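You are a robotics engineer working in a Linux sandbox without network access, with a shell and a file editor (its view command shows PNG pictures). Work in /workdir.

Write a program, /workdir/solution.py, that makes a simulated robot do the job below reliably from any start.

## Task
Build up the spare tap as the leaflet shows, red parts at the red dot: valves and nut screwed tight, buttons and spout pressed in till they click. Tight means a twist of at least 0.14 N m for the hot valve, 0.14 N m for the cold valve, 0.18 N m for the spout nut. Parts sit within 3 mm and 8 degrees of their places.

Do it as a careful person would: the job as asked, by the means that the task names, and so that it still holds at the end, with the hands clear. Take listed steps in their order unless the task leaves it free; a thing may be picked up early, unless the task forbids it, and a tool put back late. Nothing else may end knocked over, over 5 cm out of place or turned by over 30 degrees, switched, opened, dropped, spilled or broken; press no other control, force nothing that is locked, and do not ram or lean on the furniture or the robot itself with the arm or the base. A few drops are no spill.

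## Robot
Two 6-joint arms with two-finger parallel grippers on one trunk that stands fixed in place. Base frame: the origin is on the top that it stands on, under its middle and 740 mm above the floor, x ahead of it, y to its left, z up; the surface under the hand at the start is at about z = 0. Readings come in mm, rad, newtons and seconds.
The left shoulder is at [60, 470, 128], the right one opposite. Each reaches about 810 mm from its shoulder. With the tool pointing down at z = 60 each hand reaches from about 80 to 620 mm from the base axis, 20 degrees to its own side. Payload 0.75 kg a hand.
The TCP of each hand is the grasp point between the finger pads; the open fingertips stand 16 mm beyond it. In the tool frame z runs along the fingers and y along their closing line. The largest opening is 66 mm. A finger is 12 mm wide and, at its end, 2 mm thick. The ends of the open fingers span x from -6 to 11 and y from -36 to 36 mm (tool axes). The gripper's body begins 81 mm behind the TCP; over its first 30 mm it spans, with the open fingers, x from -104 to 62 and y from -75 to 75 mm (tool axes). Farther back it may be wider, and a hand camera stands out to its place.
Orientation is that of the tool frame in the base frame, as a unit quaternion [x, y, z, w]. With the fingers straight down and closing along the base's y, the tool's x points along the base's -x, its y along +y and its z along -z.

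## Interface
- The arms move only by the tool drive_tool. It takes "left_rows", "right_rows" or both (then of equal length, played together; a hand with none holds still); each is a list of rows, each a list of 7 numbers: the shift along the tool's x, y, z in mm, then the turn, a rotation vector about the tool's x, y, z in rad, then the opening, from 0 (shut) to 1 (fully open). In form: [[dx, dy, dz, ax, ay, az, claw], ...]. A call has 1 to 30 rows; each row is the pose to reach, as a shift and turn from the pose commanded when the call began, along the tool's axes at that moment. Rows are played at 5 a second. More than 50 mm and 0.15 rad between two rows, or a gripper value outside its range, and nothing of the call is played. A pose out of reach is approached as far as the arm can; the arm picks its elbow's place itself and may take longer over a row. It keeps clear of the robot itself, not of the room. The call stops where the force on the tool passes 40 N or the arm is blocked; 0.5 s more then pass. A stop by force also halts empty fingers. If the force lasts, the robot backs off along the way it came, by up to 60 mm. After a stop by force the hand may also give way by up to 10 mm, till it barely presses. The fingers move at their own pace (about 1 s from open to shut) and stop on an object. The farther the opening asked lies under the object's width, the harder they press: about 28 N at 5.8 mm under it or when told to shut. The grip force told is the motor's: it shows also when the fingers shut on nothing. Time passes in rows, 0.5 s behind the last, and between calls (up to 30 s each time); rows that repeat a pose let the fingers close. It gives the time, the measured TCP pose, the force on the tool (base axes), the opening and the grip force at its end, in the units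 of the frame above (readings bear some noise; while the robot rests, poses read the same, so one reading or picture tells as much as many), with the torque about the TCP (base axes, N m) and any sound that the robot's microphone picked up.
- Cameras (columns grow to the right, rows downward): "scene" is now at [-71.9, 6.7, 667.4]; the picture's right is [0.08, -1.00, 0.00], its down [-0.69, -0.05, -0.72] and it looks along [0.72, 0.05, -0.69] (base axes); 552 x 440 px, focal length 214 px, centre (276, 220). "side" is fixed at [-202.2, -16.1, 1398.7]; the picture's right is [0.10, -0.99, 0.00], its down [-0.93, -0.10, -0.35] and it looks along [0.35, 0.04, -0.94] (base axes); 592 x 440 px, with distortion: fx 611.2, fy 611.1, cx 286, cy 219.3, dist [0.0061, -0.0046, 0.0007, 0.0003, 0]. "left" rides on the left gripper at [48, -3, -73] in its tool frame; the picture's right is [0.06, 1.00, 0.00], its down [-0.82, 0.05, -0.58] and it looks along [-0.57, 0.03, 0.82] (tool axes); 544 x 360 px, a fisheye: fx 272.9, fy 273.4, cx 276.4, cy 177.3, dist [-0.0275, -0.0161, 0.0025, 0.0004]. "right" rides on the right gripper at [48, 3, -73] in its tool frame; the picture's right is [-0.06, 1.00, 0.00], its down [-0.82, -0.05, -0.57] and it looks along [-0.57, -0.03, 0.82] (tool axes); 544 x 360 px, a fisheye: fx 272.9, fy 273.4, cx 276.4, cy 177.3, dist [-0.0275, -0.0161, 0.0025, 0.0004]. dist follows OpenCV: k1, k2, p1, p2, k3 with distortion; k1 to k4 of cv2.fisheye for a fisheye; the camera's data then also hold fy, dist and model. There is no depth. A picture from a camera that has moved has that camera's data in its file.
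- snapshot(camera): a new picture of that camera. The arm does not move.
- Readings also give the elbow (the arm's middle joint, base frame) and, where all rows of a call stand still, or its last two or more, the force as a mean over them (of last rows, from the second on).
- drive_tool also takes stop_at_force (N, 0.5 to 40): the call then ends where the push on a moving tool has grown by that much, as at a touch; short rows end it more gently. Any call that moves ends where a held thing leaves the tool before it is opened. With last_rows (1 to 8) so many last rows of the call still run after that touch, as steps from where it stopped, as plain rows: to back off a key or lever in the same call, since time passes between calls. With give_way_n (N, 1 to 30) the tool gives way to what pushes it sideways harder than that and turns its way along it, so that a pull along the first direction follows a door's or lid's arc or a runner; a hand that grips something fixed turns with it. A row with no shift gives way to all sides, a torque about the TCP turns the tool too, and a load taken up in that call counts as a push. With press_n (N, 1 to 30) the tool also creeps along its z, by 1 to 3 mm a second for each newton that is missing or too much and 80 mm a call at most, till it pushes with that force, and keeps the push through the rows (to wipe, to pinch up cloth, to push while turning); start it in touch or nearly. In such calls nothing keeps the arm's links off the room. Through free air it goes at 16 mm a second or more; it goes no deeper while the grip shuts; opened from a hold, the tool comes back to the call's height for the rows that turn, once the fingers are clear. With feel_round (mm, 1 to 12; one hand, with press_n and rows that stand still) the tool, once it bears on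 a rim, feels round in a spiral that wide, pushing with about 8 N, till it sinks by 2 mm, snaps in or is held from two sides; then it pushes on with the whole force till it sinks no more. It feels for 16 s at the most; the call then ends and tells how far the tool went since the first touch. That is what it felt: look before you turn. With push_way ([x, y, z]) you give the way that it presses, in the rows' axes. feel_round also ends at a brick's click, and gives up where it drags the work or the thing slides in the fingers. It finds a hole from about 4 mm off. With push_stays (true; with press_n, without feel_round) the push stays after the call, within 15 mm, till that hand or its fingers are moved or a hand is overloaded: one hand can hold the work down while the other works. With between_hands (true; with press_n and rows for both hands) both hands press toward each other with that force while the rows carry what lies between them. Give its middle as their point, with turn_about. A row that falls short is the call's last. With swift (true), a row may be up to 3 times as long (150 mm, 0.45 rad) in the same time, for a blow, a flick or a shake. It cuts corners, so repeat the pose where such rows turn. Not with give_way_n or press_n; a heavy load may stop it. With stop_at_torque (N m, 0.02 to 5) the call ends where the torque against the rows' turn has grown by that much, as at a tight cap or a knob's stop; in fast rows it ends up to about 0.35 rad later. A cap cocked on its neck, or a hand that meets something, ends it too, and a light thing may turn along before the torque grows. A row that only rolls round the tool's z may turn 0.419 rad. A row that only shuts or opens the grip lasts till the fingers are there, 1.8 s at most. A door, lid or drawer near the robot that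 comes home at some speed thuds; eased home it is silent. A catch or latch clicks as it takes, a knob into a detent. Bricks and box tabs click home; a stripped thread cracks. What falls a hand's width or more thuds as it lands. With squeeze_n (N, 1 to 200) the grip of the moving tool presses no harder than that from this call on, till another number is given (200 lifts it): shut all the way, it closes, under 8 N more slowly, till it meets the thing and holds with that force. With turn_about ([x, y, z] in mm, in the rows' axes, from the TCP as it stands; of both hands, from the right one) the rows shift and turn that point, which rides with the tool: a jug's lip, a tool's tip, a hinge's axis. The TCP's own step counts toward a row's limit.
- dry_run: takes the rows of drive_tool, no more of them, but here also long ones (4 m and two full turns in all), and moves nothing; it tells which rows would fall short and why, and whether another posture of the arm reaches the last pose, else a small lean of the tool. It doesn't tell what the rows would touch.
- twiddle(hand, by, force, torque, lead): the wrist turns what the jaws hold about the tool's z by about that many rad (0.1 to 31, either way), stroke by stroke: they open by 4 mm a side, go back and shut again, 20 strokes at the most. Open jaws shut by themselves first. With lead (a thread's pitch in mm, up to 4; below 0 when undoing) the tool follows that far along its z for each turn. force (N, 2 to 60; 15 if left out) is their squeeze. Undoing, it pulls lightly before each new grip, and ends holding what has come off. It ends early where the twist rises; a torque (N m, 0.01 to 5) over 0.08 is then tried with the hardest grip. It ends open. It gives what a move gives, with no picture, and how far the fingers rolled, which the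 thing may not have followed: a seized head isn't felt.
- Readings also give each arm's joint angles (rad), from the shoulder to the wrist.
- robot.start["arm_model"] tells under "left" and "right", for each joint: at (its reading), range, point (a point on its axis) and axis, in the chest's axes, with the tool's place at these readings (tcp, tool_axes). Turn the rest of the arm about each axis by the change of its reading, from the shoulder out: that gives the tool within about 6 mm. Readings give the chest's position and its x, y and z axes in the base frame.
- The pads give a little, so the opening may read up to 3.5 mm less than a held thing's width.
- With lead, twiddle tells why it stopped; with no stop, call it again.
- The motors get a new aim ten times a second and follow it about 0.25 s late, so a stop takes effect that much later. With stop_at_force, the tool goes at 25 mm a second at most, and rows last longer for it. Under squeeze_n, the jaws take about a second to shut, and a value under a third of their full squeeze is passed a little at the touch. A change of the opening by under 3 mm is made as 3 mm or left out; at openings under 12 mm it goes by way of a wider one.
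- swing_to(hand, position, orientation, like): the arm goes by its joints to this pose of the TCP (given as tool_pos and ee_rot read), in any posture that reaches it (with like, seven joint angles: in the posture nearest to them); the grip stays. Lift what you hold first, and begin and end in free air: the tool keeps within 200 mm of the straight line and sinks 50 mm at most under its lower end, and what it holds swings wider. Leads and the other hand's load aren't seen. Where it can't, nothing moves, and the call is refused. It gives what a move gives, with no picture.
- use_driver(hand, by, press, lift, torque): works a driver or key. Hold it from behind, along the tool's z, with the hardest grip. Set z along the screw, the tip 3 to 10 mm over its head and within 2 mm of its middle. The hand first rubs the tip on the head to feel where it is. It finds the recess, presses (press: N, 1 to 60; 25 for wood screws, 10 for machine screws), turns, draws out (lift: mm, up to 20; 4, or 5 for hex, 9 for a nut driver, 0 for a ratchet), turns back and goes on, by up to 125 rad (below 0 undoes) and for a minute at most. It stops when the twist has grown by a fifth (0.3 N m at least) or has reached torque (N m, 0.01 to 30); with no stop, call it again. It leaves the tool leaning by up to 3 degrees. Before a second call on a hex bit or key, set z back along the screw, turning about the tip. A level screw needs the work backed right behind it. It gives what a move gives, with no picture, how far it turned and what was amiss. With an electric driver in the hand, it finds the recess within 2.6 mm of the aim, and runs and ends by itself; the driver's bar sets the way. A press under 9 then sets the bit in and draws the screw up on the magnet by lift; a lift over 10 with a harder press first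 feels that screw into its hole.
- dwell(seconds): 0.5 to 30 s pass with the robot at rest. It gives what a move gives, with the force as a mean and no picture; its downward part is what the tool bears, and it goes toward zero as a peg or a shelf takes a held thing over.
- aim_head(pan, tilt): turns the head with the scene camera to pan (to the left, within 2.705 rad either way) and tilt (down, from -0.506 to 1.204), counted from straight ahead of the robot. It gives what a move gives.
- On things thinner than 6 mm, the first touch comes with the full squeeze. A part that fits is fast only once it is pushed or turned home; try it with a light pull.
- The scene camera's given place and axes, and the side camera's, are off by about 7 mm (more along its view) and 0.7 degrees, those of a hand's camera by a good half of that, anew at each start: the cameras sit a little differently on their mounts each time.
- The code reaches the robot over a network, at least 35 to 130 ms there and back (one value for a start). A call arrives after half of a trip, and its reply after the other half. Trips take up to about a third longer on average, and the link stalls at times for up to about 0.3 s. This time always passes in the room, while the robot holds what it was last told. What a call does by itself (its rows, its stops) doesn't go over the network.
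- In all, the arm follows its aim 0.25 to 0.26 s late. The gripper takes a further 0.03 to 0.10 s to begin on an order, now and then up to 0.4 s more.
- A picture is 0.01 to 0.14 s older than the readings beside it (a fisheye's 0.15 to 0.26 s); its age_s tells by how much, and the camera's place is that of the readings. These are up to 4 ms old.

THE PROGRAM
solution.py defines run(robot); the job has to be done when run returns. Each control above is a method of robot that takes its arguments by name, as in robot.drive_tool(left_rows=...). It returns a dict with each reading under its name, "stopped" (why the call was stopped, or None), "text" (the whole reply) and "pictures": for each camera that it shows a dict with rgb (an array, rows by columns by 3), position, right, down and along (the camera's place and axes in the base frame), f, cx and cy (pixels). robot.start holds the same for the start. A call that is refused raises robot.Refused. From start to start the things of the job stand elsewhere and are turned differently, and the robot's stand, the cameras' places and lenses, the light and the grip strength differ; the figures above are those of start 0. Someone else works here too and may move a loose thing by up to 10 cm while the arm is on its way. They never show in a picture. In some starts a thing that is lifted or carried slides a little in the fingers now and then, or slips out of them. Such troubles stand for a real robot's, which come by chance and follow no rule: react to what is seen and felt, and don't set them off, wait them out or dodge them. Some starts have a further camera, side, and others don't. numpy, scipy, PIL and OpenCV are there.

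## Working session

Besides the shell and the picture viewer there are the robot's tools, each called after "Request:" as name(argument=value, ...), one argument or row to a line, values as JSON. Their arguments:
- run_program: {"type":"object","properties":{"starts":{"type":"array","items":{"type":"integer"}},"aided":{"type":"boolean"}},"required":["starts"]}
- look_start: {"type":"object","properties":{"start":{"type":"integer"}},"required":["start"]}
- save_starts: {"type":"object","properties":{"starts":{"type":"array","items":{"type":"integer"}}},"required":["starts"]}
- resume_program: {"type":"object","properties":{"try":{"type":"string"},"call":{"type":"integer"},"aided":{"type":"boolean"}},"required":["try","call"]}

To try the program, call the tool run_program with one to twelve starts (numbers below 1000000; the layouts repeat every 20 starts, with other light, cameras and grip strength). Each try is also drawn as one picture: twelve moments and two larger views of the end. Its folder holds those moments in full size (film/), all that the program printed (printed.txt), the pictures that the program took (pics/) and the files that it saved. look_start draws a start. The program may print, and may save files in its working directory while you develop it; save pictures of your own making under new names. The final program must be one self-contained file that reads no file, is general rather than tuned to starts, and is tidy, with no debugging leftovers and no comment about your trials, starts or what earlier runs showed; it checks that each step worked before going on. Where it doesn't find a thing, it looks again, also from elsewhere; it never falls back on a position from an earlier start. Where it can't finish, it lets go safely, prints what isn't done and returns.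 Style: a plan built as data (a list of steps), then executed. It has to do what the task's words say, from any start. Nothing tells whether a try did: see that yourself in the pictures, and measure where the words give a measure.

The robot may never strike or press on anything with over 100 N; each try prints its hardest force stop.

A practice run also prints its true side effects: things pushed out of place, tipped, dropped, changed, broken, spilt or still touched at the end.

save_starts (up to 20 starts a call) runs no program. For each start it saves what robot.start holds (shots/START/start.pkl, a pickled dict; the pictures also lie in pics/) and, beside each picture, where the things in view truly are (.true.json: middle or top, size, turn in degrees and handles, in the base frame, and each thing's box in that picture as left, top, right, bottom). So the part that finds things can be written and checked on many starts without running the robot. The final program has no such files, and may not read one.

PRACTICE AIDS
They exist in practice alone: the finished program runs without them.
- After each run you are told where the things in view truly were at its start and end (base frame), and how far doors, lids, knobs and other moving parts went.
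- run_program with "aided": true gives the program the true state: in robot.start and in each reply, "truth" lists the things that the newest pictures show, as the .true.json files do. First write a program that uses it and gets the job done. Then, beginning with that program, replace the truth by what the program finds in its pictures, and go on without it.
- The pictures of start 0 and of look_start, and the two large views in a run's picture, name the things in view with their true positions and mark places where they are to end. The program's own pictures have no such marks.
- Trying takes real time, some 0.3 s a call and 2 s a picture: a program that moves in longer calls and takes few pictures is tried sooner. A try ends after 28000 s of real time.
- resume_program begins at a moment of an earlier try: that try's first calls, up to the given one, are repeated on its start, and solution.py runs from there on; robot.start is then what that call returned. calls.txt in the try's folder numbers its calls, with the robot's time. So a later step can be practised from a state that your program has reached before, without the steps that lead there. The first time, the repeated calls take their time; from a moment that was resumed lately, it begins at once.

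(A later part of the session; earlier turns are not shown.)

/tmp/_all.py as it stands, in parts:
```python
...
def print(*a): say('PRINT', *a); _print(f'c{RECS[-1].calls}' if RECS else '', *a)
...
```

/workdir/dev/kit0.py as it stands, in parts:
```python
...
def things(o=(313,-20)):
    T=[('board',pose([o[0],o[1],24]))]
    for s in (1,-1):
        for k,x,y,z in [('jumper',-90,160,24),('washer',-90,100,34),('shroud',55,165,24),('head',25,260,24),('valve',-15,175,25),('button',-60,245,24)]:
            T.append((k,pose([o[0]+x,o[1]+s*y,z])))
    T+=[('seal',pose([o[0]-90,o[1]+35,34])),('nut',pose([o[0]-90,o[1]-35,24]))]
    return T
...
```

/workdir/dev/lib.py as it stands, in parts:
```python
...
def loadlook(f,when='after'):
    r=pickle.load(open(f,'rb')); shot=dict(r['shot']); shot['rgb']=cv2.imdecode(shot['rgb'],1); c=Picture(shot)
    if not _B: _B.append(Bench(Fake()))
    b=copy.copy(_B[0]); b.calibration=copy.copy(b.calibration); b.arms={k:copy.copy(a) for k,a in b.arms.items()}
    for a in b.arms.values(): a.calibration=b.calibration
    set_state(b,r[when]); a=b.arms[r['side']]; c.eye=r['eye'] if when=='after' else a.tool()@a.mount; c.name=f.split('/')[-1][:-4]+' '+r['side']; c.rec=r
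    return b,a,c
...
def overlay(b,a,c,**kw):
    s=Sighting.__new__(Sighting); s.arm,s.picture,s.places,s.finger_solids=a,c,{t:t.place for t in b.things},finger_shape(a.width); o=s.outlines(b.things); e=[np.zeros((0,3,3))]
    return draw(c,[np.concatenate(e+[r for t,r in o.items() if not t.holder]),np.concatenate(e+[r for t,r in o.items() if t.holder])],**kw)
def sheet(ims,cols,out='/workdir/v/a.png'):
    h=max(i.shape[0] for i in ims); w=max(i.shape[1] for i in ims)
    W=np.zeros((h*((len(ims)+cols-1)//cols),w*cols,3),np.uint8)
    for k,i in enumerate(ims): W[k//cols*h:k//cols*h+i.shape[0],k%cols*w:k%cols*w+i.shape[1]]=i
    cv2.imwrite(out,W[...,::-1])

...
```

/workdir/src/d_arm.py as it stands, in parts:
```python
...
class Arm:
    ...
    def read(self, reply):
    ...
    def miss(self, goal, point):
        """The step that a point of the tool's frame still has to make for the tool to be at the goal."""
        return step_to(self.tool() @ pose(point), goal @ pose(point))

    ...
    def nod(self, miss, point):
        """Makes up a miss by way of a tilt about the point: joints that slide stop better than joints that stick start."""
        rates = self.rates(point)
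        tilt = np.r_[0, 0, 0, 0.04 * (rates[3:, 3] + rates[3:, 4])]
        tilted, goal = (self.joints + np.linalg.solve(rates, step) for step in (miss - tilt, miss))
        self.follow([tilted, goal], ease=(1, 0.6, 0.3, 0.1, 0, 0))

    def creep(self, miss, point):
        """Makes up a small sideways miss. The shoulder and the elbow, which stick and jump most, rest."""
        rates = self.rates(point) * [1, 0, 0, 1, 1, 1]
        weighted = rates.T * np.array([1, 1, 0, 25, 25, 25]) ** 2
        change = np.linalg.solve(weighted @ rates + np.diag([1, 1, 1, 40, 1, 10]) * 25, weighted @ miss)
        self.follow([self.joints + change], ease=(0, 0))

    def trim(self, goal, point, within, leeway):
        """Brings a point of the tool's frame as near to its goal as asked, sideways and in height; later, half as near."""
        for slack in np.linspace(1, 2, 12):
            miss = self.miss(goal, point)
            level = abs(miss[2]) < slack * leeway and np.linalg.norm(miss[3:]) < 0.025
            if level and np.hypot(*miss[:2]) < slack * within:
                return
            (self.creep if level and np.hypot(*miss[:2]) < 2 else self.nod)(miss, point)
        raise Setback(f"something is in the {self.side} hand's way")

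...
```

```bash
cd /workdir && cat src/b_picture.py; sed -n 1,140p src/a_geometry.py
```

```text
# ---------------------------------------------------------------------------
# Pictures, and the fitting of edges to them
# ---------------------------------------------------------------------------

COLOUR_AXES = np.array([[1 / 3, 1 / 3, 1 / 3], [1.0, -1.0, 0.0], [0.35, 0.35, -0.7]], np.float32)
PINHOLE = [1 / 3, 2 / 15, 17 / 315, 62 / 2835]  # the fisheye terms of a lens that bends nothing
STEP = 0.5  # px between the samples across an edge
SCATTER = np.random.default_rng(0).standard_normal((120000, 6))


class Picture:
    """A camera's picture. eye is the camera's pose; it starts as the robot tells it."""

    def __init__(self, shot):
        self.rgb = np.asarray(shot["rgb"])
        self.focal = np.array([shot["f"], shot.get("fy", shot["f"])])
        self.centre = np.array([shot["cx"], shot["cy"]])
        self.bending = [*shot.get("dist", PINHOLE)[::-1], 1]
        axes = np.array([shot["right"], shot["down"], shot["along"]], float).T
        self.eye = pose(shot["position"], Rotation.from_matrix(axes).as_matrix())
        self.smooth = cv2.GaussianBlur(self.rgb.astype(np.float32), (0, 0), 0.6)
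        self.tone = np.log(self.smooth + 0.2 * np.median(self.smooth) + 5) @ COLOUR_AXES.T
        self.maps = {}

    def pixels(self, points):
        seen = (points - self.eye[:3, 3]) @ self.eye[:3, :3]
        off = np.hypot(seen[..., :1], seen[..., 1:2]) + 1e-9
        angle = np.arctan2(off, seen[..., 2:])
        bent = angle * np.polyval(self.bending, np.minimum(angle, 1.3) ** 2)
        return seen[..., :2] * (bent / off) * self.focal + self.centre

    def rays(self, pixels):
        flat = (np.asarray(pixels, float) - self.centre) / self.focal
        angle = off = np.linalg.norm(flat, axis=-1, keepdims=True) + 1e-9
        for _ in range(8):
            angle = off / np.polyval(self.bending, np.minimum(angle, 1.3) ** 2)
        return np.concatenate([flat * np.sin(angle) / off, np.cos(angle)], -1) @ self.eye[:3, :3].T

    def inside(self, pixels, margin=3):
        u, v = pixels[..., 0], pixels[..., 1]
        height, width = self.rgb.shape[:2]
        return ((u >= margin) & (u < width - 1 - margin) & (v >= margin) & (v < height - 1 - margin)
                & (np.hypot(u - self.centre[0], v - self.centre[1]) < 0.93 * self.focal[0]))

    def edge_maps(self, blur):
        """For each of eight directions across an edge, how strong such an edge is near each pixel."""
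        if blur not in self.maps:
            gx, gy = (cv2.Sobel(self.tone, cv2.CV_32F, *d, scale=1 / 8) for d in ((1, 0), (0, 1)))
            slope = [np.linalg.norm(float(np.cos(a)) * gx + float(np.sin(a)) * gy, axis=-1)
                     for a in np.arange(8) * np.pi / 8]
            maps = []
            for k in range(8):
                own = np.maximum(slope[k] - 1.3 * slope[k - 4] - 0.006, 0)
                near = cv2.GaussianBlur(own / (own + 0.04), (0, 0), blur)
                maps.append(near - cv2.GaussianBlur(near, (0, 0), 4 * blur))
            self.maps[blur] = np.array(maps) * (1 + blur)
        return self.maps[blur]

    def sample(self, pixels, image=None):
        pixels = np.asarray(pixels, np.float32)
        return cv2.remap(self.tone if image is None else image, pixels[..., 0], pixels[..., 1],
                         cv2.INTER_LINEAR, borderMode=cv2.BORDER_REPLICATE)


def in_sight(picture, points, scenery):
    """Which points are in the picture and not hidden by the scenery's pairs of solids and place."""
    seen = picture.inside(picture.pixels(points))
    for solids, place in scenery:
        seen[seen] = ~hidden_by(solids, place, picture.eye[:3, 3], points[seen])
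    return seen


def visible_edges(picture, solids, place, scenery, spacing=0.012):
    rows = edges_of(solids, place, picture.eye[:3, 3], spacing)
    return rows[in_sight(picture, rows[:, 0] + 0.25 * rows[:, 2], [(solids, place), *scenery])]


def pixel_rates(picture, points, about):
    """How far each point goes in the picture for each of the six parts of a small motion about a place."""
    ways = [np.broadcast_to(axis, points.shape) for axis in (X, Y, Z)]
    ways += [np.cross(axis, points - about) for axis in (X, Y, Z)]
    return (picture.pixels(points + 1e-4 * np.array(ways)) - picture.pixels(points)).transpose(1, 2, 0) / 1e-4


class Edges:
    """Edge samples in a picture: how strong an edge the picture has at each offset across them."""

    def __init__(self, picture, rows, reach, image=None):
        self.picture, self.points = picture, rows[:, 0]
        self.at = picture.pixels(self.points)
        lengthwise = unit(picture.pixels(self.points + 0.05 * rows[:, 1]) - self.at)
        self.across = lengthwise[:, ::-1] * [1, -1]
        self.offsets = np.arange(-reach, reach + STEP / 2, STEP)
        spots = self.at[:, None] + np.r_[-reach - STEP, self.offsets, reach + STEP][:, None] * self.across[:, None]
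        tone = sum(picture.sample(spots + k * lengthwise[:, None], image) for k in (-1.2, 0, 1.2)) / 3
        slope = np.linalg.norm(tone[:, 2:] - tone[:, :-2], axis=-1) / (2 * STEP)
        strength = slope / (slope + 0.06)
        peak = np.maximum(strength - gaussian_filter1d(strength, 2.5 / STEP, axis=1, mode="nearest"), 0)
        self.strength = peak / (peak + 0.12)

    def rates(self, about, chosen=slice(None)):
        return (pixel_rates(self.picture, self.points[chosen], about) * self.across[chosen, :, None]).sum(1)

    def match(self, shifts):
        """How much stronger an edge each sample meets after its shift than it would by chance."""
        weight = np.exp(-0.5 * ((self.offsets - shifts[:, None]) / 0.7) ** 2)
        return (self.strength * weight).sum(1) / (0.7 / STEP * np.sqrt(2 * np.pi)) - self.strength.mean(1)

    def pull(self, shifts, width):
        """Where the edges near these shifts lie, and how much each of them counts."""
        weight = self.strength ** 2 * np.exp(-0.5 * ((self.offsets - shifts[:, None]) / width) ** 2)
        mass = weight.sum(1)
        return (weight @ self.offsets + 1e-9 * shifts) / (mass + 1e-9), mass / (mass + 0.25)


def settle(edges, rates, prior, expected, widths):
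    """The small motion that lays the samples on the picture's edges, and its information matrix.

    prior is the information matrix of the expected motion; widths is the narrowing reach of the pull.
    """
    step = np.zeros(len(prior))
    for width in widths:
        for _ in range(4):
            aims, weight = edges.pull(rates @ step, width)
            weighted = rates.T * weight / (2.0 * width) ** 2
            known = weighted @ rates + prior
            step = np.linalg.solve(known, weighted @ aims + prior @ expected)
    return step, known


def sweep(picture, rows, about, steps, blur):
    """How well the edge samples lie on the picture's edges after each of many motions."""
    points = rows[:, 0]
    way = picture.pixels(points + 0.05 * rows[:, 1]) - picture.pixels(points)
    kind = np.round(np.arctan2(-way[:, 0], way[:, 1]) / np.pi * 8).astype(int) % 8
    maps = picture.edge_maps(blur)
    scores = []
    for part in np.array_split(steps, 1 + len(steps) * len(points) // 100000):
        turns = Rotation.from_rotvec(part[:, 3:]).as_matrix()
        pixels = picture.pixels((points - about) @ turns.transpose(0, 2, 1) + about + part[:, None, :3])
        u, v = np.clip(np.round(pixels).astype(int), 0, np.array(maps.shape[:0:-1]) - 1).transpose(2, 0, 1)
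        scores.append((maps[kind, v, u] * picture.inside(pixels)).mean(1))
    return np.concatenate(scores)


def search(picture, rows, about, doubt):
    """The motion, out of those with the covariance doubt, that lays the samples best on the edges."""
    root = np.linalg.cholesky(doubt)
    blurred = np.sqrt(((pixel_rates(picture, rows[:, 0], about) @ root) ** 2).sum((1, 2)).mean())
    best, reach = np.zeros((1, 6)), 1.3
    while blurred * reach > 1.5:
        blur = 3 if blurred * reach > 12 else 2 if blurred * reach > 5 else 1
        count = int(np.clip(25 * (blurred * reach) ** 2, 800, len(SCATTER)))
        tried = np.resize(best, (count, 6)) + reach * SCATTER[:count]
        scores = sweep(picture, rows[::1 + len(rows) // 200], about, tried @ root.T, blur)
        scores *= np.exp(-0.008 * (tried ** 2).sum(1))
        best, reach = tried[np.argsort(-scores)[:count // 150]], 0.35 * reach
    return root @ best[0]


def locate(picture, solids, place, doubt, scenery=()):
    """The place near a given one where the picture shows the solids, and how well and with how many samples."""
    start, rows = place, visible_edges(picture, solids, place, scenery)
    if len(rows) >= 8:
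        place = stepped(place, search(picture, rows, place[:3, 3], doubt))
        rows = visible_edges(picture, solids, place, scenery)
    if len(rows) < 8:
        return start, 0.0, 0
    edges = Edges(picture, rows, 7)
    rates = edges.rates(place[:3, 3])
    step, _ = settle(edges, rates, np.linalg.inv(doubt), step_to(place, start), (2, 1.3, 0.9))
    return stepped(place, step), edges.match(rates @ step).mean(), len(rows)
from collections import namedtuple

import cv2
import numpy as np
from scipy.linalg import block_diag
from scipy.ndimage import gaussian_filter1d, maximum_filter
from scipy.spatial import ConvexHull, cKDTree
from scipy.spatial.transform import Rotation

# ---------------------------------------------------------------------------
# Poses: 4 x 4 matrices, in mm
# ---------------------------------------------------------------------------

X, Y, Z = np.eye(3)


def rot(vector):
    return cv2.Rodrigues(np.array(vector, float))[0]


def rotvec(matrix):
    return Rotation.from_matrix(matrix[:3, :3]).as_rotvec()


def pose(place=(0, 0, 0), axes=None):
    result = np.eye(4)
    result[:3, 3] = place
    if axes is not None:
        result[:3, :3] = axes[:3, :3]
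    return result


def inverse(p):
    return pose(-p[:3, :3].T @ p[:3, 3], p[:3, :3].T)


def apply(p, points):
    return np.asarray(points, float) @ p[:3, :3].T + p[:3, 3]


def unit(v):
    return v / (np.linalg.norm(v, axis=-1, keepdims=True) + 1e-12)


def nudge(step, about):
    """The motion that turns by step[3:] about a point and then shifts by step[:3]."""
    turn = rot(step[3:])
    return pose(about + step[:3] - turn @ about, turn)


def step_to(start, end):
    """The shift and the turn that lead from one pose to another."""
    return np.r_[end[:3, 3] - start[:3, 3], rotvec(end[:3, :3] @ start[:3, :3].T)]


def stepped(start, step):
    return nudge(step, start[:3, 3]) @ start


def turning(frame):
    """The matrix that takes a step from a frame's axes to those around it."""
    return block_diag(frame[:3, :3], frame[:3, :3])


def spread(shift, turn, about=(0, 0, 0)):
    """A covariance of small motions, from their usual shift (mm) and turn (degrees) about a point."""
    return about_point(np.diag(np.r_[np.broadcast_to(shift, 3), np.radians(np.broadcast_to(turn, 3))] ** 2), about)


def about_point(covariance, point):
    carry = np.eye(6)
    carry[:3, 3:] = np.cross(np.eye(3), point)
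    return carry @ covariance @ carry.T


def raised(p, height):
    return pose(height * Z) @ p


def turn_onto(a, b):
    """The least rotation that takes the direction a to the direction b."""
    axis = np.cross(a, b)
    return rot(unit(axis) * np.arctan2(np.linalg.norm(axis), a @ b))


def along(place, direction):
    """A pose at a place with its z axis in a direction."""
    return pose(place, turn_onto(Z, unit(np.array(direction, float))))


def angle_between(a, b):
    return float(np.arctan2(np.linalg.norm(np.cross(a, b)), a @ b))


def wrap(angle, period=2 * np.pi):
    return (angle + period / 2) % period - period / 2


def heading(direction):
    return float(np.arctan2(direction[1], direction[0]))


# ---------------------------------------------------------------------------
# Solids: each tells the edges that it shows to an eye, and what it hides
# ---------------------------------------------------------------------------

def line_samples(a, b, outward, eye, spacing):
    """Rows of (point, tangent, outward) along a straight edge, about evenly spread for the eye."""
    count = int(np.clip(angle_between(a - eye, b - eye) / spacing, 1, 60))
    share = ((np.arange(count) + 0.5) / count)[:, None]
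    near, far = np.linalg.norm(a - eye), np.linalg.norm(b - eye)
    share = share * near / (share * near + (1 - share) * far)
    return np.hstack([a + share * (b - a), np.tile(np.r_[unit(b - a), outward], (count, 1))])


class Turned:
    """A solid of revolution about its z axis.

    The profile is a list of (radius, height), running up the outside and down the inside;
    a third number marks a corner that shows as a rim.
    """

    def __init__(self, profile, frame=None, outline=True):
        self.frame = np.eye(4) if frame is None else frame
        self.outline = outline
        self.corners = np.array([corner[:2] for corner in profile], float)
        self.rims = [i for i, corner in enumerate(profile) if len(corner) > 2]
        run = np.roll(self.corners, -1, 0) - self.corners
        self.normals = unit(np.c_[run[:, 1], -run[:, 0]])
        low, high = self.corners[:, 1].min(), self.corners[:, 1].max()
        self.middle = np.array([0, 0, (low + high) / 2])
        self.size = np.hypot(self.corners[:, 0].max(), (high - low) / 2)

    def edges(self, eye, spacing):
        found = []
        for i in self.rims:
            r, z = self.corners[i]
            count = int(np.clip(2 * np.pi * r / np.linalg.norm(eye - z * Z) / spacing, 8, 96))
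            a = np.arange(count) * 2 * np.pi / count
            radial = np.c_[np.cos(a), np.sin(a), np.zeros(count)]
```

```bash
cd /workdir && cat dev/b.sh dev/y1.py dev/devfoot.py dev/lib.py; cat dev/t.sh; cat dev/vl.py
```

```text
#!/bin/bash
# usage: dev/b.sh dev/yN.py ["(run, checkpoint[, last])"]
cd /workdir
cat src/[a-y]_*.py dev/devfoot.py $1 > solution.py
echo "import glob; RESUME = ${2:-None}" >> solution.py
python3 -m py_compile solution.py
def steps(f, spare, hot, first=0, last=99, part=None):
    b = f.bench; _back = Fitter.back_off; count = [0]
    def back_off(self, p):
        count[0] += 1; checkpoint(f, f'{n}_{count[0]}', spare, hot, p); _back(self, p)
    Fitter.back_off = back_off
    for n, step in list(enumerate(PLAN))[first:last]:
        port = step.port * hot
        if part is None:
            checkpoint(f, n, spare, hot)
            part = min((p for p in spare if (p.kind, p.colour) == (step.kind, step.colour)), key=lambda p: abs(p.place[1, 3] - port)); spare.remove(part)
        say('STEP', n, step.text); FOCUS[0] = part
        carry_out(f, step, part, port); part = None
    checkpoint(f, last, spare, hot); f.park(); print('done', NL[0], 'looks')
def experiment(robot):
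    if RESUME:
        f, spare, hot, part = restore(robot, glob.glob(f'/workdir/runs/{RESUME[0]}*')[0] + f'/ck_{RESUME[1]}.pkl'); FOCUS[0] = part
        if part: f.back_off(part); part.holder or f.find_again(part)
        return steps(f, spare, hot, int(str(RESUME[1]).split('_')[0]), *(RESUME[2:] or [99]), part=part)
    for t in robot.start.get('truth', []):
        if t['name'] == 'mixer body': ORIGIN[0] = np.array([t['centre'][0] - 37, t['centre'][1], 24.])
    f = Fitter(Rec(robot)); spare = [Thing(step.kind, colour=step.colour) for step in PLAN]
    hot = f.survey(spare); say('SURVEY', hot, [(t.kind, t.place[:3, 3]) for t in spare])
    steps(f, spare, hot, 0, LAST)
LAST = 99


# ======================= development only =======================
import pickle, os, time, copy, sys, traceback
np.set_printoptions(precision=1, suppress=True, linewidth=200)
VERB = [1]; NL = [0]; RECS = []; LOG = []
def say(*a):
    LOG.append(' '.join(str(x) for x in a))
    if RECS: open('trace.txt', 'a').write(LOG[-1] + '\n')
class Rec:
    """robot proxy that logs all calls"""
    def __init__(s, robot, start=None):
        s._r = robot; s.start = start or robot.start; s.Refused = robot.Refused; s.calls = 0; s.log = []; s.truth = robot.start.get('truth'); s.t = 0; s.shot = robot.start['pictures'].get('left'); s.known = {}; RECS.append(s)
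    def __getattr__(s, name):
        f = getattr(s._r, name)
        def call(**kw):
            t0 = time.time(); r = f(**kw); s.calls += 1; r['wall'] = time.time() - t0
            s.log.append((name, kw, {k: v for k, v in r.items() if k not in ('pictures', 'text')}))
            if 'truth' in r: s.truth = r['truth']
            if 't' in r: s.t = r['t']
            if name == 'snapshot': s.shot = r['pictures'][kw['camera']]
            extra = [l for l in r.get('text', '').split('\n') if name != 'snapshot' and l and not l.startswith(('t:', 'left', 'right', 'chest', 'head pan', 'stops so far'))]
            if extra or r.get('stopped'): say(f'   [{s.calls} {name}] ' + ' | '.join(extra))
            return r
        return call
ARMF = ('joints', 'width', 'mount', 'aim', 'opening', 'droop', 'adrift', 'sounds', 'force', 'torque')
def state_of(b):
    return dict(things=[(t.kind, t.colour, t.place.copy(), t.doubt.copy(), t.holder and t.holder.side, t.match) for t in b.things], stands={i: b.things.index(t.stand) for i, t in enumerate(b.things) if t.stand},
                arms={k: {f: copy.deepcopy(getattr(a, f)) for f in ARMF} for k, a in b.arms.items()},
                cal=(b.calibration.base.copy(), b.calibration.state.copy(), b.calibration.doubt.copy()))
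def set_state(b, st):
    b.things = []
    for kind, colour, place, doubt, holder, seen in st['things']:
        t = Thing(kind, place.copy(), doubt.copy(), colour); t.holder = holder and b.arms[holder]; t.match = seen; b.things.append(t)
    b.board, b.body = b.things[:2]
    for i, k in st.get('stands', {}).items(): b.things[i].stand = b.things[k]
    for k, a in b.arms.items():
        for f in ARMF: setattr(a, f, copy.deepcopy(st['arms'][k][f]))
    b.calibration.base, b.calibration.state, b.calibration.doubt = (x.copy() for x in st['cal'])
_look = Bench.look
FOCUS = [None]
NAMES = {'jumper': 'jumper', 'washer': 'washer', 'valve': 't valve|d valve', 'seal': 'seal', 'nut': 'nut', 'shroud': 'shroud', 'head': 'head', 'button': 'button', 'spout': 'neck'}
HALF = {'jumper': 17.6, 'washer': 1.1, 'valve': 34.6, 'seal': 1.8, 'nut': 9.2, 'shroud': 17.2, 'head': 9.1, 'button': 5.7}
def true_of(b, part, truth=None, origin=None):
    """nearest true thing of that kind: centre in the board's frame, yaw, tilt"""
    truth = truth or b.robot.truth
    if not truth: return None
    origin = ORIGIN[0] if origin is None else origin
    c = [(np.array(t['centre']) - origin, t['yaw'], t['tilt']) for t in truth if any(n in t['name'] for n in NAMES[part.kind].split('|'))]
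    return min(c, key=lambda x: np.linalg.norm(x[0] - part.where()[:3, 3]), default=None)
ORIGIN = [np.zeros(3)]
def look(self, arm, picture=None, **kw):
    if picture is not None and self.robot.calls == 0: self.robot.shot = self.robot.start['pictures'][arm.side]
    picture = picture or self.snapshot(arm)
    before = state_of(self); e0 = arm.tool(); t0 = time.process_time()
    s = _look(self, arm, picture, **kw)
    d = step_to(e0, arm.tool()); p = FOCUS[0]
    shot = dict(self.robot.shot); ok, shot['rgb'] = cv2.imencode('.png', picture.rgb)
    pickle.dump(dict(shot=shot, side=arm.side, before=before, after=state_of(self), eye=picture.eye, match=s.match, truth=self.robot.truth, call=self.robot.calls, origin=ORIGIN[0],
                     focus=self.things.index(p) if p in self.things else None, matches={self.things.index(t): (m, s.samples[t]) for t, m in s.matches.items()}), open(f'L{NL[0]:03d}.pkl', 'wb'))
    line = f'  L{NL[0]} {arm.side[0]} c{self.robot.calls} m{s.match:.2f} corr{d[:3]} F{arm.force} cpu{time.process_time()-t0:.1f}'
    if p is not None:
        W = p.where(); t = true_of(self, p)
        line += f' | {p.kind} m{s.matches.get(p, 0):.2f}/{s.samples.get(p, 0)} at{W[:3,3]} tilt{np.degrees(W[:2,2])} yaw{np.degrees(heading(W[:3,0])):.0f}'
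        if p.holder: line += f' hand{p.place[:3,3]}'
        if t: line += f' true{t[0] - Z * HALF.get(p.kind, 0)} {t[1]} {t[2]}'
    say(line); NL[0] += 1
    return s
Bench.look = look
def traced(cls, name, show=lambda *a, **k: ''):
    f = getattr(cls, name)
    def g(self, *a, **k):
        r = f(self, *a, **k); say(f'    {name}', show(self, r, *a, **k)); return r
    setattr(cls, name, g)
def yaw_of(T): return np.degrees(heading(-T[:3, 0]))
traced(Arm, 'jaws', lambda s, r, *a, **k: f'{a[0]} -> {s.width} grip {s.robot.log[-1][2][s.side + "_gripper_force"]}')
traced(Arm, 'trim', lambda s, r, g, p, *a, **k: f'{r} c{s.robot.calls} miss{s.miss(g, p)[:3]}')
traced(Arm, 'peck', lambda s, r, st, p, **k: f'c{s.robot.calls} step{st[:3]} -> {apply(s.tool(), p)} F{s.force}')
traced(Arm, 'roll', lambda s, r, a, *x, **k: f'{a:.3f} q{s.joints[5]:.3f} twist {s.twist():.2f} w{s.width} F{s.force}')
traced(Arm, 'bear', lambda s, r, f, p: f'{f[2]:.0f} F{s.force} T{10*s.torque} at{apply(s.tool(), p)} w{s.width}')
traced(Fitter, 'travel', lambda s, r, g: f'{s.arm.side[0]} c{s.arm.robot.calls} to{g[:3,3]} yaw{yaw_of(g):.0f} miss{s.arm.miss(g, Z)[:3]} elbow{s.arm.joints[2]:.2f}')
def down(p, yaw=0): return pose(p, rot(Z * np.radians(yaw)) @ DOWN)
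def lean(p, yaw, tilt): return pose(p, rot(Z * np.radians(yaw)) @ rot(-Y * np.radians(tilt)) @ DOWN)
def checkpoint(f, name, spare, hot, part=None):
    b = f.bench; st = state_of(b); st.update(calls=b.robot.calls, start={k: v for k, v in b.robot.start.items()}, NL=NL[0], origin=ORIGIN[0], arm=f.arm and f.arm.side,
        spare=[b.things.index(t) for t in spare], hot=hot, part=b.things.index(part) if part in b.things else None, fitted={k: b.things.index(t) for k, t in getattr(f, 'fitted', {}).items()})
    st['start']['pictures'] = {k: v for k, v in st['start']['pictures'].items() if k != 'side'}
    pickle.dump(st, open(f'ck_{name}.pkl', 'wb')); say('checkpoint', name, 'after call', b.robot.calls)
def restore(robot, path):
    st = pickle.load(open(path, 'rb'))
    f = Fitter(Rec(robot, st['start'])); b = f.bench; set_state(b, st); b.robot.calls = st['calls']; NL[0] = st['NL']; ORIGIN[0] = st['origin']
    f.arm = st['arm'] and b.arms[st['arm']]; f.fitted = {k: b.things[i] for k, i in st.get('fitted', {}).items()}
    return f, [b.things[i] for i in st['spare']], st['hot'], st['part'] and b.things[st['part']]
_print = print
def print(*a): say('PRINT', *a); _print(f'c{RECS[-1].calls}' if RECS else '', *a)
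real_run = run
def run(robot):
    t0 = time.time()
    try: experiment(robot)
    except Exception: print(traceback.format_exc()[-500:].replace('^', '').replace('~', ''))
    finally:
        print('wall', round(time.time() - t0), 'cpu', round(time.process_time()))
        if RECS: pickle.dump(RECS[-1].log, open('log.pkl', 'wb'))
import glob,pickle,sys,os,time
_src=''.join(open(f).read() for f in sorted(glob.glob('/workdir/src/[a-y]_*.py')))+open('/workdir/dev/devfoot.py').read()
open('/tmp/_all.py','w').write(_src)
exec(compile(_src,'/tmp/_all.py','exec'))
Bench.look=_look
class Fake:
    Refused=Exception
    def __init__(s,n=0): s.start=pickle.load(open(f'/workdir/shots/{n}/start.pkl','rb'))
_B=[]
def loadlook(f,when='after'):
    r=pickle.load(open(f,'rb')); shot=dict(r['shot']); shot['rgb']=cv2.imdecode(shot['rgb'],1); c=Picture(shot)
    if not _B: _B.append(Bench(Fake()))
    b=copy.copy(_B[0]); b.calibration=copy.copy(b.calibration); b.arms={k:copy.copy(a) for k,a in b.arms.items()}
    for a in b.arms.values(): a.calibration=b.calibration
    set_state(b,r[when]); a=b.arms[r['side']]; c.eye=r['eye'] if when=='after' else a.tool()@a.mount; c.name=f.split('/')[-1][:-4]+' '+r['side']; c.rec=r
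    return b,a,c
def loadsnap(f):
    r=pickle.load(open(f,'rb')); h=list(r['pictures'])[0]; c=Picture(r['pictures'][h]); c.truth=r.get('truth'); c.state=r.get('state'); c.hand=h; c.name=f.split('/')[-1][:-4]
    c.told=c.eye.copy()
    return c
def toolpose(st,h): return pose(st[h+'_tool_pos'],Rotation.from_quat(st[h+'_ee_rot']).as_matrix())
def draw(c,rowsets,S=2,crop=None,flip=True,label=None,gamma=0.8):
    rgb=(255*(c.rgb/255.)**gamma).astype(np.uint8)
    im=cv2.resize(rgb,None,fx=S,fy=S,interpolation=cv2.INTER_CUBIC)
    cols=[(0,255,0),(255,0,255),(0,255,255),(255,255,0)]
    for k,rows in enumerate(rowsets):
        P=rows[:,0] if rows.ndim==3 else rows
        for u in (c.pixels(P)+0.5)*S-0.5:
            if abs(u).max()<5000: cv2.circle(im,tuple(np.round(u*8).astype(int)),7 if S>2 else 4,cols[k%4],-1,cv2.LINE_AA,3)
    if crop: im=im[int(crop[1]*S):int(crop[3]*S),int(crop[0]*S):int(crop[2]*S)]
    im=np.ascontiguousarray(im[::-1,::-1] if flip else im)
    cv2.putText(im,label or getattr(c,'name',''),(3,14),0,0.45,(255,255,0),1,cv2.LINE_AA)
    return im
def overlay(b,a,c,**kw):
    s=Sighting.__new__(Sighting); s.arm,s.picture,s.places,s.finger_solids=a,c,{t:t.place for t in b.things},finger_shape(a.width); o=s.outlines(b.things); e=[np.zeros((0,3,3))]
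    return draw(c,[np.concatenate(e+[r for t,r in o.items() if not t.holder]),np.concatenate(e+[r for t,r in o.items() if t.holder])],**kw)
def sheet(ims,cols,out='/workdir/v/a.png'):
    h=max(i.shape[0] for i in ims); w=max(i.shape[1] for i in ims)
    W=np.zeros((h*((len(ims)+cols-1)//cols),w*cols,3),np.uint8)
    for k,i in enumerate(ims): W[k//cols*h:k//cols*h+i.shape[0],k%cols*w:k%cols*w+i.shape[1]]=i
    cv2.imwrite(out,W[...,::-1])

def viewof(f):
    b,a,c=loadlook(f); s=Sighting.__new__(Sighting); s.arm,s.picture,s.finger_solids=a,c,finger_shape(a.width); return b,s
#!/bin/bash
# t.sh RUN START [from-pattern [to-pattern]]: the trace, compactly
d=/workdir/runs/$(printf %03d $1)_start$2
sed -n "/${3:-.}/,/${4:-NOTHING}/p" $d/trace.txt | sed 's/  */ /g; s/\[ /[/g; s/ \]/]/g; s/\. / /g; s/\.\]/]/g; s/ cpu[0-9.]*//; s/ corr\[[^]]*\]//; /^ L[0-9]/s/ F\[[^]]*\]//; s/\.0 \([0-9]*\)$/ \1/' | cut -c1-${W:-200}
"""view looks: vl.py run idx... [-c cols] [-s scale] [--crop x0 y0 x1 y1] [-n no overlay]"""
import argparse
from lib import *
p=argparse.ArgumentParser(); p.add_argument('run'); p.add_argument('idx',nargs='*'); p.add_argument('-c',type=int,default=3); p.add_argument('-s',type=float,default=1.0)
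p.add_argument('--crop',nargs=4,type=int); p.add_argument('-n',action='store_true'); p.add_argument('-b',action='store_true'); p.add_argument('-z',action='store_true'); A=p.parse_args()
d=glob.glob(f'/workdir/runs/{int(A.run.split("_")[0]):03d}_start'+(A.run.split('_')[1] if '_' in A.run else '*'))[0]; idx=[]
for s in A.idx: idx+=list(range(int(s.split('-')[0]),int(s.split('-')[-1])+1))
if A.z: A.crop=A.crop or (180,20,370,210); A.s=A.s if A.s!=1 else 2
ims=[]
for i in idx:
    b,a,c=loadlook(f'{d}/L{i:03d}.pkl','before' if A.b else 'after')
    ims.append(draw(c,[],S=A.s,crop=A.crop) if A.n else overlay(b,a,c,S=A.s,crop=A.crop))
sheet(ims,A.c)
```

```bash
cd /workdir && python3 - <<'E'
import re
s=open('src/d_arm.py').read()
a=s.index('    def creep'); b=s.index('    def trim')
s=s[:a]+s[b:]
s=s.replace('''            level = abs(miss[2]) < slack * leeway and np.linalg.norm(miss[3:]) < 0.025
            if level and np.hypot(*miss[:2]) < slack * within:
                return
            (self.creep if level and np.hypot(*miss[:2]) < 2 else self.nod)(miss, point)
''','''            if np.hypot(*miss[:2]) < slack * within and abs(miss[2]) < slack * leeway and np.linalg.norm(miss[3:]) < 0.025:
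                return
            self.nod(miss, point)
''')
open('src/d_arm.py','w').write(s)
E
dev/t.sh 50 11 'STEP 10' 'STEP 12'
```

```text
STEP 10 cross head onto the hot valve
 travel l c432 to[26.2 257 49.8] yaw-64 miss[1.5 0.4 1.4] elbow1.86
 L103 l c433 m0.28 | head m0.22/165 at[24.8 260.2 0.1] tilt[0.1 0] yaw70 true[25 260 -0.1] -110 0
 L104 l c435 m0.24 | head m0.18/195 at[24.8 260.2 0.1] tilt[0.1 -0.1] yaw70 true[25 260 -0.1] -110 0
 trim True c437 miss[0.6 0.7 0.8]
 jaws 0 -> 23.2 grip 29.7
 L105 l c440 m0.35 | head m0.21/165 at[22.1 261 27.5] tilt[1.5 -3] yaw69 hand[4.7 0 18.4] true[24 259 26.9] -111 1
 travel l c441 to[13.5 72.5 150.1] yaw-44 miss[-0.1 1.2 4.3] elbow1.14
 L106 l c442 m0.28 | head m0.17/166 at[10 74.4 127.8] tilt[1 -0.6] yaw89 hand[4.8 -0 18.3] true[12 73 126.9] -90 2
 L107 l c444 m0.30 | head m0.17/165 at[11.8 75.2 117.4] tilt[0.5 -0.4] yaw90 hand[4.8 -0.1 18.4] true[13 74 115.9] -89 2
 peck c445 step[-1.3 -0.1 -5.9] -> [9 75.3 111.6] F[2.7 -5 0.7]
 peck c446 step[1.5 -0.2 -9.6] -> [10.4 75.1 112] F[-1 0.7 7.5]
 L108 l c447 m0.30 | head m0.16/165 at[10.3 75.2 112.1] tilt[-0.2 0.3] yaw90 hand[4.8 -0.1 18.4] true[12 74 110.9] -89 3
 peck c448 step[0.4 -0.2 0] -> [10.2 75.4 112.4] F[1.4 -1.2 0.9]
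 peck c449 step[0.1 0.3 -2.5] -> [10.5 75.2 112.7] F[0.1 -0.3 1.7]
 L109 l c450 m0.30 | head m0.16/164 at[10.5 75.3 112.9] tilt[-0.6 0.9] yaw89 hand[4.8 -0.1 18.3] true[12 74 111.9] -89 3
 peck c451 step[0.2 0.2 -2.1] -> [10.1 75.8 111.3] F[0 -0.4 7]
 L110 l c452 m0.30 | head m0.17/163 at[10.1 75.9 111.3] tilt[-0.3 0.9] yaw89 hand[4.8 -0.2 18.3] true[11 75 109.9] -89 3
 peck c453 step[0 -1.3 0] -> [10.3 75.3 111.7] F[0.2 0.7 5.7]
 peck c454 step[0.2 -0 -0.1] -> [11.2 74.1 116.6] F[-0.8 1.5 12.3]
 L111 l c455 m0.30 | head m0.17/164 at[11.2 74.1 116.8] tilt[-0.3 1] yaw89 hand[4.9 -0.2 18.2] true[12 73 114.9] -88 2
 peck c456 step[-1.3 0.1 0.8] -> [10.4 74.8 112.2] F[0.3 0.5 1.1]
 peck c457 step[-0 -0.6 -2.5] -> [11.5 73.8 116.7] F[-1.5 1.3 14.3]
 L112 l c458 m0.30 | head m0.15/164 at[11.3 73.9 116.8] tilt[-0.2 1.1] yaw89 hand[4.9 -0.2 18.1] true[12 73 114.9] -88 1
 peck c459 step[-0.6 0.8 1.3] -> [9.7 75.1 112.4] F[0 -0.2 0.3]
 L113 l c460 m0.30 | head m0.16/163 at[9.7 75.2 112.4] tilt[0.6 0.6] yaw89 hand[5 -0.2 18.1] true[11 74 110.9] -88 0
 peck c461 step[0.5 -0.7 -2.9] -> [9.7 74.8 111.7] F[0.1 1.6 5.3]
 peck c462 step[1.1 1.3 -0.4] -> [10.4 75.7 110.9] F[-2 2 12.2]
 L114 l c463 m0.30 | head m0.17/163 at[10.3 75.6 110.9] tilt[0.9 0.5] yaw89 hand[5 -0.2 18.2] true[12 75 109.9] -88 0
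 peck c464 step[0.4 -1.4 0.8] -> [11.3 74.6 116] F[-2.7 3.7 13.5]
 L115 l c465 m0.30 | head m0.17/162 at[11.3 74.7 116] tilt[1.1 0.7] yaw89 hand[5 -0.3 18.2] true[12 74 114.9] -88 0
PRINT cross head onto the hot valve: the head doesn't go in
checkpoint 10_1 after call 465
 jaws 0.0 -> 23.2 grip 29.9
 travel l c469 to[12.8 72.7 150.1] yaw-43 miss[0.7 0.3 5.5] elbow1.20
 L116 l c470 m0.29 | head m0.17/163 at[9.4 75.3 126] tilt[1.4 -1.3] yaw89 hand[5.1 -0.3 18.3] true[10 74 124.9] -88 2
 L117 l c472 m0.29 | head m0.17/163 at[9.8 75.3 118.3] tilt[0.7 -0.5] yaw90 hand[5.2 -0.3 18.3] true[11 74 116.9] -87 1
 peck c473 step[0.6 -0.3 -6.8] -> [10.7 75.2 113.2] F[1.8 -3.7 0.5]
 peck c474 step[-0.4 -0.1 -11.2] -> [10.3 75.4 110.5] F[1 -0.3 6.1]
 L118 l c475 m0.30 | head m0.18/163 at[10.2 75.4 110.4] tilt[-0.7 0.6] yaw90 hand[5.2 -0.3 18.4] true[11 75 109.9] -87 3
 peck c476 step[0.3 -0.2 0] -> [11 75 111.4] F[-0.3 0.3 6.8]
 L119 l c477 m0.30 | head m0.18/163 at[10.9 75 111.4] tilt[-0.8 0.8] yaw90 hand[5.2 -0.3 18.4] true[12 74 110.9] -87 3
 peck c478 step[-0.1 -0.2 0] -> [10.8 74.4 115.5] F[0 1.7 10.6]
 L120 l c479 m0.29 | head m0.18/163 at[10.9 74.3 115.6] tilt[-1 1] yaw90 hand[5.2 -0.3 18.4] true[12 74 114.9] -87 3
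 peck c480 step[0.1 0.5 0.4] -> [10.1 74.5 113] F[-0.8 -1 1.2]
 peck c481 step[-0.4 0.2 -2.4] -> [9.1 76.1 109.3] F[1.1 -0.8 0.2]
 peck c482 step[0.9 -0.4 -2.9] -> [10.6 74.7 111.2] F[-1.2 2.2 11.2]
 L121 l c483 m0.30 | head m0.17/163 at[10.4 74.7 111.1] tilt[-1.1 0.9] yaw90 hand[5.2 -0.3 18.5] true[11 74 109.9] -87 3
 peck c484 step[-0.6 -0.5 0.5] -> [10.7 74.5 111.6] F[-0.2 0.6 3.4]
 peck c485 step[0.1 -0 -1.3] -> [10.5 74.6 111.3] F[-1.8 2.1 11.1]
 L122 l c486 m0.29 | head m0.18/163 at[10.5 74.6 111.3] tilt[-0.9 0.9] yaw90 hand[5.2 -0.3 18.5] true[12 74 110.9] -87 3
 peck c487 step[0.3 1.1 0.5] -> [10.4 74.8 110.9] F[-0.4 1.3 10.1]
 L123 l c488 m0.30 | head m0.18/163 at[10.4 74.8 110.8] tilt[-0.8 0.8] yaw90 hand[5.2 -0.3 18.6] true[11 74 109.9] -87 3
 peck c489 step[-1.6 0.5 0.3] -> [8.5 75.7 106.2] F[1.7 -0.9 1.3]
 peck c490 step[2.8 -0.7 -2.4] -> [11 74.9 111.2] F[-2.7 2.8 12]
 L124 l c491 m0.29 | head m0.18/163 at[11.1 75 111.2] tilt[-1 1] yaw90 hand[5.2 -0.3 18.6] true[12 74 110.9] -87 3
 peck c492 step[-1.3 1.1 0.8] -> [10.9 75.3 110.8] F[-2.9 2.1 10.6]
 L125 l c493 m0.29 | head m0.18/163 at[10.9 75.3 110.8] tilt[-0.9 0.8] yaw90 hand[5.2 -0.3 18.6] true[12 74 109.9] -87 3
PRINT cross head onto the hot valve: the head doesn't go in
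checkpoint 10_2 after call 493
 jaws 0 -> 23.2 grip 30.4
 travel l c497 to[13.1 73.2 150.6] yaw-42 miss[1.4 0.2 -0.1] elbow1.24
 L126 l c498 m0.28 | head m0.18/163 at[9.6 75.5 131.7] tilt[0.1 0.3] yaw90 hand[5.2 -0.3 18.5] true[10 74 130.9] -87 1
 L127 l c500 m0.28 | head m0.18/163 at[11.5 74.4 122.8] tilt[0.1 -0.1] yaw89 hand[5.2 -0.3 18.5] true[12 73 121.9] -87 2
 peck c501 step[-0.6 0.7 -11.3] -> [11.1 75.9 111.3] F[0.5 -0.3 1.4]
 peck c502 step[-0.3 -0.8 -9.3] -> [10.8 75.4 102.7] F[-1 1.9 1.3]
 peck c503 step[0.1 -0.3 -11.7] -> [10.8 75.5 93.1] F[-3.6 3.6 13.4]
 L128 l c504 m0.30 | head m0.15/156 at[10.6 75.4 93] tilt[0 -0.3] yaw90 hand[5.2 -0.3 18.6] true[12 74 92.9] -87 2
 L129 l c507 m0.23 | head m0.15/150 at[10.5 75.9 92.7] tilt[0 -0.4] yaw94 true[11 75 91.9] -85 0
checkpoint 11 after call 507
STEP 11 cross head onto the cold valve
 travel l c508 to[-165.5 312.4 216.3] yaw-40 miss[0.7 1.5 -0.5] elbow2.05
 travel r c509 to[27.5 -261.8 49.7] yaw-25 miss[-0.4 1.5 3.2] elbow1.74
 L130 r c510 m0.26 | head m0.24/183 at[24.3 -259.8 -0.1] tilt[0.1 -0] yaw20 true[25 -260 -0.1] -70 0
 L131 r c512 m0.20 | head m0.17/232 at[24.4 -259.8 -0.1] tilt[0.1 -0] yaw20 true[25 -260 -0.1] -70 0
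 trim True c517 miss[-0.3 -0.1 -0.6]
 jaws 0 -> 22.9 grip 29.7
 L132 r c520 m0.34 | head m0.20/182 at[23.1 -259.9 25.2] tilt[1.5 0.1] yaw20 hand[3.3 0.1 21.1] true[24 -260 24.9] -70 1
 travel r c521 to[11.8 -72.4 152.6] yaw44 miss[-0.7 -1.1 5.2] elbow0.72
 L133 r c522 m0.26 | head m0.19/182 at[10.4 -74.1 126.7] tilt[0.5 0.5] yaw89 hand[3.3 0.2 21.2] true[10 -75 125.9] -1 0
 L134 r c524 m0.27 | head m0.17/182 at[10.3 -73.6 114.7] tilt[0.7 0.9] yaw90 hand[3.4 0.2 21.1] true[10 -74 113.9] 0 0
 peck c525 step[-0.7 -1.3 -3.2] -> [10.3 -75.5 111.3] F[3.5 5.7 -0.1]
 peck c526 step[-0.6 0.6 -9.3] -> [9.6 -75.2 103.1] F[3.3 6 1]
 peck c527 step[-0 0.3 -12.1] -> [9.2 -74.8 92.4] F[3.7 5.8 1.5]
 L135 r c528 m0.25 | head m0.15/172 at[9.1 -74.7 92.4] tilt[-0.3 -0.2] yaw89 hand[3.3 0.2 21.3] true[9 -75 91.9] 0 1
 L136 r c531 m0.22 | head m0.15/164 at[9.6 -74.5 91.8] tilt[-0.6 -0.6] yaw91 true[9 -75 91.9] 0 0
checkpoint 12 after call 531
STEP 12 blue button pressed in
```

```bash
cd /workdir/dev && export OMP_NUM_THREADS=1 OPENBLAS_NUM_THREADS=1 && cat > b1.py <<'E'
from lib import *
ims=[]
for i,w in ((105,'before'),(105,'after'),(132,'before'),(132,'after')):
    b,a,c=loadlook(f'/workdir/runs/050_start11/L{i:03d}.pkl',w)
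    p=b.things[c.rec['focus']]; print(i,w,p.place[:3,3],np.sqrt(np.diag(p.doubt))*[1,1,1,57,57,57])
    ims.append(overlay(b,a,c,S=3,crop=(170,50,380,230)))
sheet(ims,2)
E
python3 b1.py
```

```text
 105 before [ 4.8  0.  19.2] [0.4 0.3 0.6 1.  2.  1. ]
 105 after [ 4.7  0.  18.4] [0.3 0.2 0.3 0.8 0.8 0.4]
 132 before [ 3.2  0.1 21.5] [0.5 0.3 0.6 1.  2.  1. ]
 132 after [ 3.3  0.1 21.1] [0.3 0.2 0.3 0.8 0.7 0.3]
```

View /workdir/v/a.png

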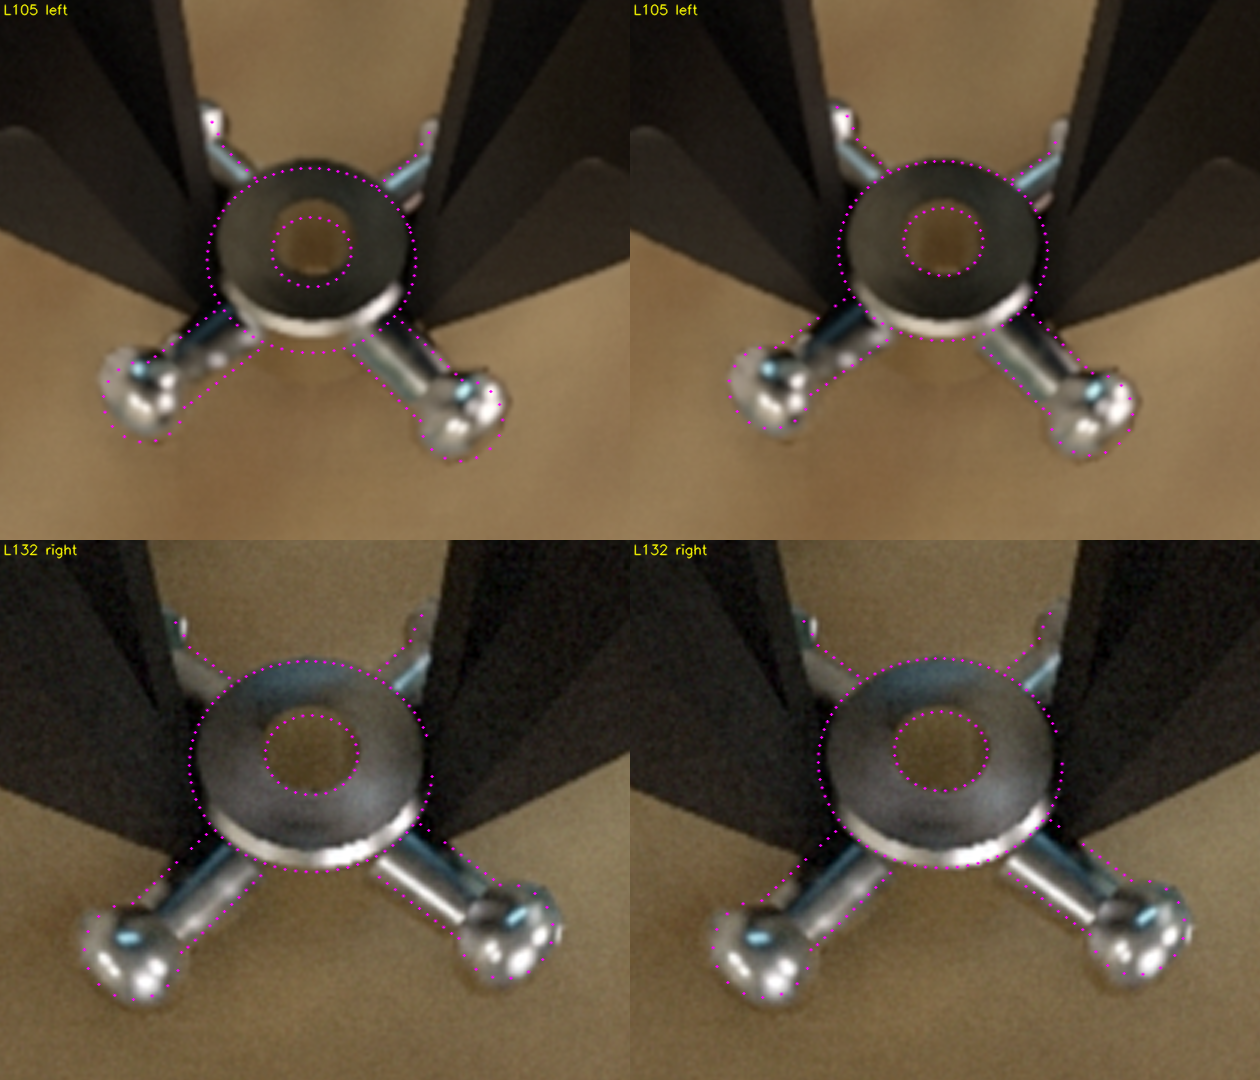

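```bash
cd /workdir && cat dev/cl.py | head -30; python3 dev/cl.py 50 11 444-470 | cut -c1-220
```

```text
import pickle,sys,glob
log=pickle.load(open(glob.glob(f'/workdir/runs/{int(sys.argv[1]):03d}_start{sys.argv[2]}/log.pkl')[0],'rb')); off=int(sys.argv[4]) if len(sys.argv)>4 else 0
for rng in sys.argv[3].split(','):
  a,b=int(rng.split('-')[0]),int(rng.split('-')[-1])
  for i in range(a-1-off,b-off):
    n,kw,r=log[i]
    for s in ('left','right'):
        if s+'_rows' in kw: print(i+1+off,s[0],len(kw[s+'_rows']),'az%.3f'%kw[s+'_rows'][-1][5],r[s+'_tool_pos'],'q',r[s+'_joint angles'][6],'w',r[s+'_grip_width'],r[s+'_gripper_force'],'F',r[s+'_ft_force'],'T',r[s+'_ft_torque'],r.get('heard') or '',(r['stopped'] or '')[:18])
445 l 8 az-0.001 [378.4, 103.3, 155.0] q 0.117 w 23.2 30.0 F [2.7, -5.0, 0.7] T [0.02, 0.07, 0.0]  
446 l 8 az0.000 [379.6, 103.3, 155.5] q 0.117 w 23.2 30.2 F [-1.0, 0.7, 7.5] T [0.17, 0.14, -0.03]  
448 l 8 az-0.000 [379.4, 103.6, 155.9] q 0.115 w 23.2 29.7 F [1.4, -1.2, 0.9] T [0.08, 0.05, 0.01]  
449 l 8 az0.000 [379.6, 103.5, 156.2] q 0.117 w 23.2 29.9 F [0.1, -0.3, 1.7] T [0.06, 0.05, -0.01]  
451 l 8 az0.000 [379.2, 104.0, 154.6] q 0.117 w 23.2 29.7 F [0.0, -0.4, 7.0] T [0.12, 0.1, -0.03]  
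453 l 8 az-0.000 [379.4, 103.4, 155.1] q 0.117 w 23.2 29.5 F [0.2, 0.7, 5.7] T [0.12, 0.11, 0.0]  
454 l 8 az0.000 [380.2, 102.3, 160.0] q 0.119 w 22.9 29.6 F [-0.8, 1.5, 12.3] T [0.17, 0.2, -0.01]  
456 l 8 az0.000 [379.4, 102.9, 155.4] q 0.12 w 22.9 29.8 F [0.3, 0.5, 1.1] T [0.07, 0.08, 0.0]  
457 l 8 az0.000 [380.4, 102.1, 160.0] q 0.12 w 22.9 30.2 F [-1.5, 1.3, 14.3] T [0.17, 0.18, 0.01]  
459 l 8 az0.000 [378.9, 103.2, 155.6] q 0.12 w 22.9 29.3 F [0.0, -0.2, 0.3] T [0.1, 0.06, -0.02]  
461 l 8 az-0.000 [378.9, 102.7, 154.9] q 0.12 w 23.2 29.7 F [0.1, 1.6, 5.3] T [0.1, 0.1, -0.02]  
462 l 8 az-0.000 [379.6, 103.6, 154.1] q 0.119 w 23.2 29.7 F [-2.0, 2.0, 12.2] T [0.17, 0.18, 0.03]  
464 l 8 az0.000 [380.5, 102.8, 159.2] q 0.119 w 22.9 29.8 F [-2.7, 3.7, 13.5] T [0.21, 0.21, -0.02]  
466 l 3 az0.000 [380.5, 102.8, 159.0] q 0.119 w 23.2 29.9 F [-1.3, 2.5, 12.8] T [0.18, 0.18, -0.02]  
467 l 3 az-0.003 [379.7, 103.0, 157.5] q 0.119 w 23.2 29.9 F [1.7, -1.0, -0.2] T [0.03, 0.0, 0.01]  
468 l 4 az-0.005 [379.2, 103.9, 180.8] q 0.115 w 23.2 30.1 F [-1.0, 1.6, -1.5] T [-0.09, -0.06, 0.0]  
469 l 4 az-0.002 [378.6, 102.8, 169.7] q 0.134 w 23.2 29.7 F [3.7, -3.1, 0.7] T [0.07, 0.02, -0.02]  
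```

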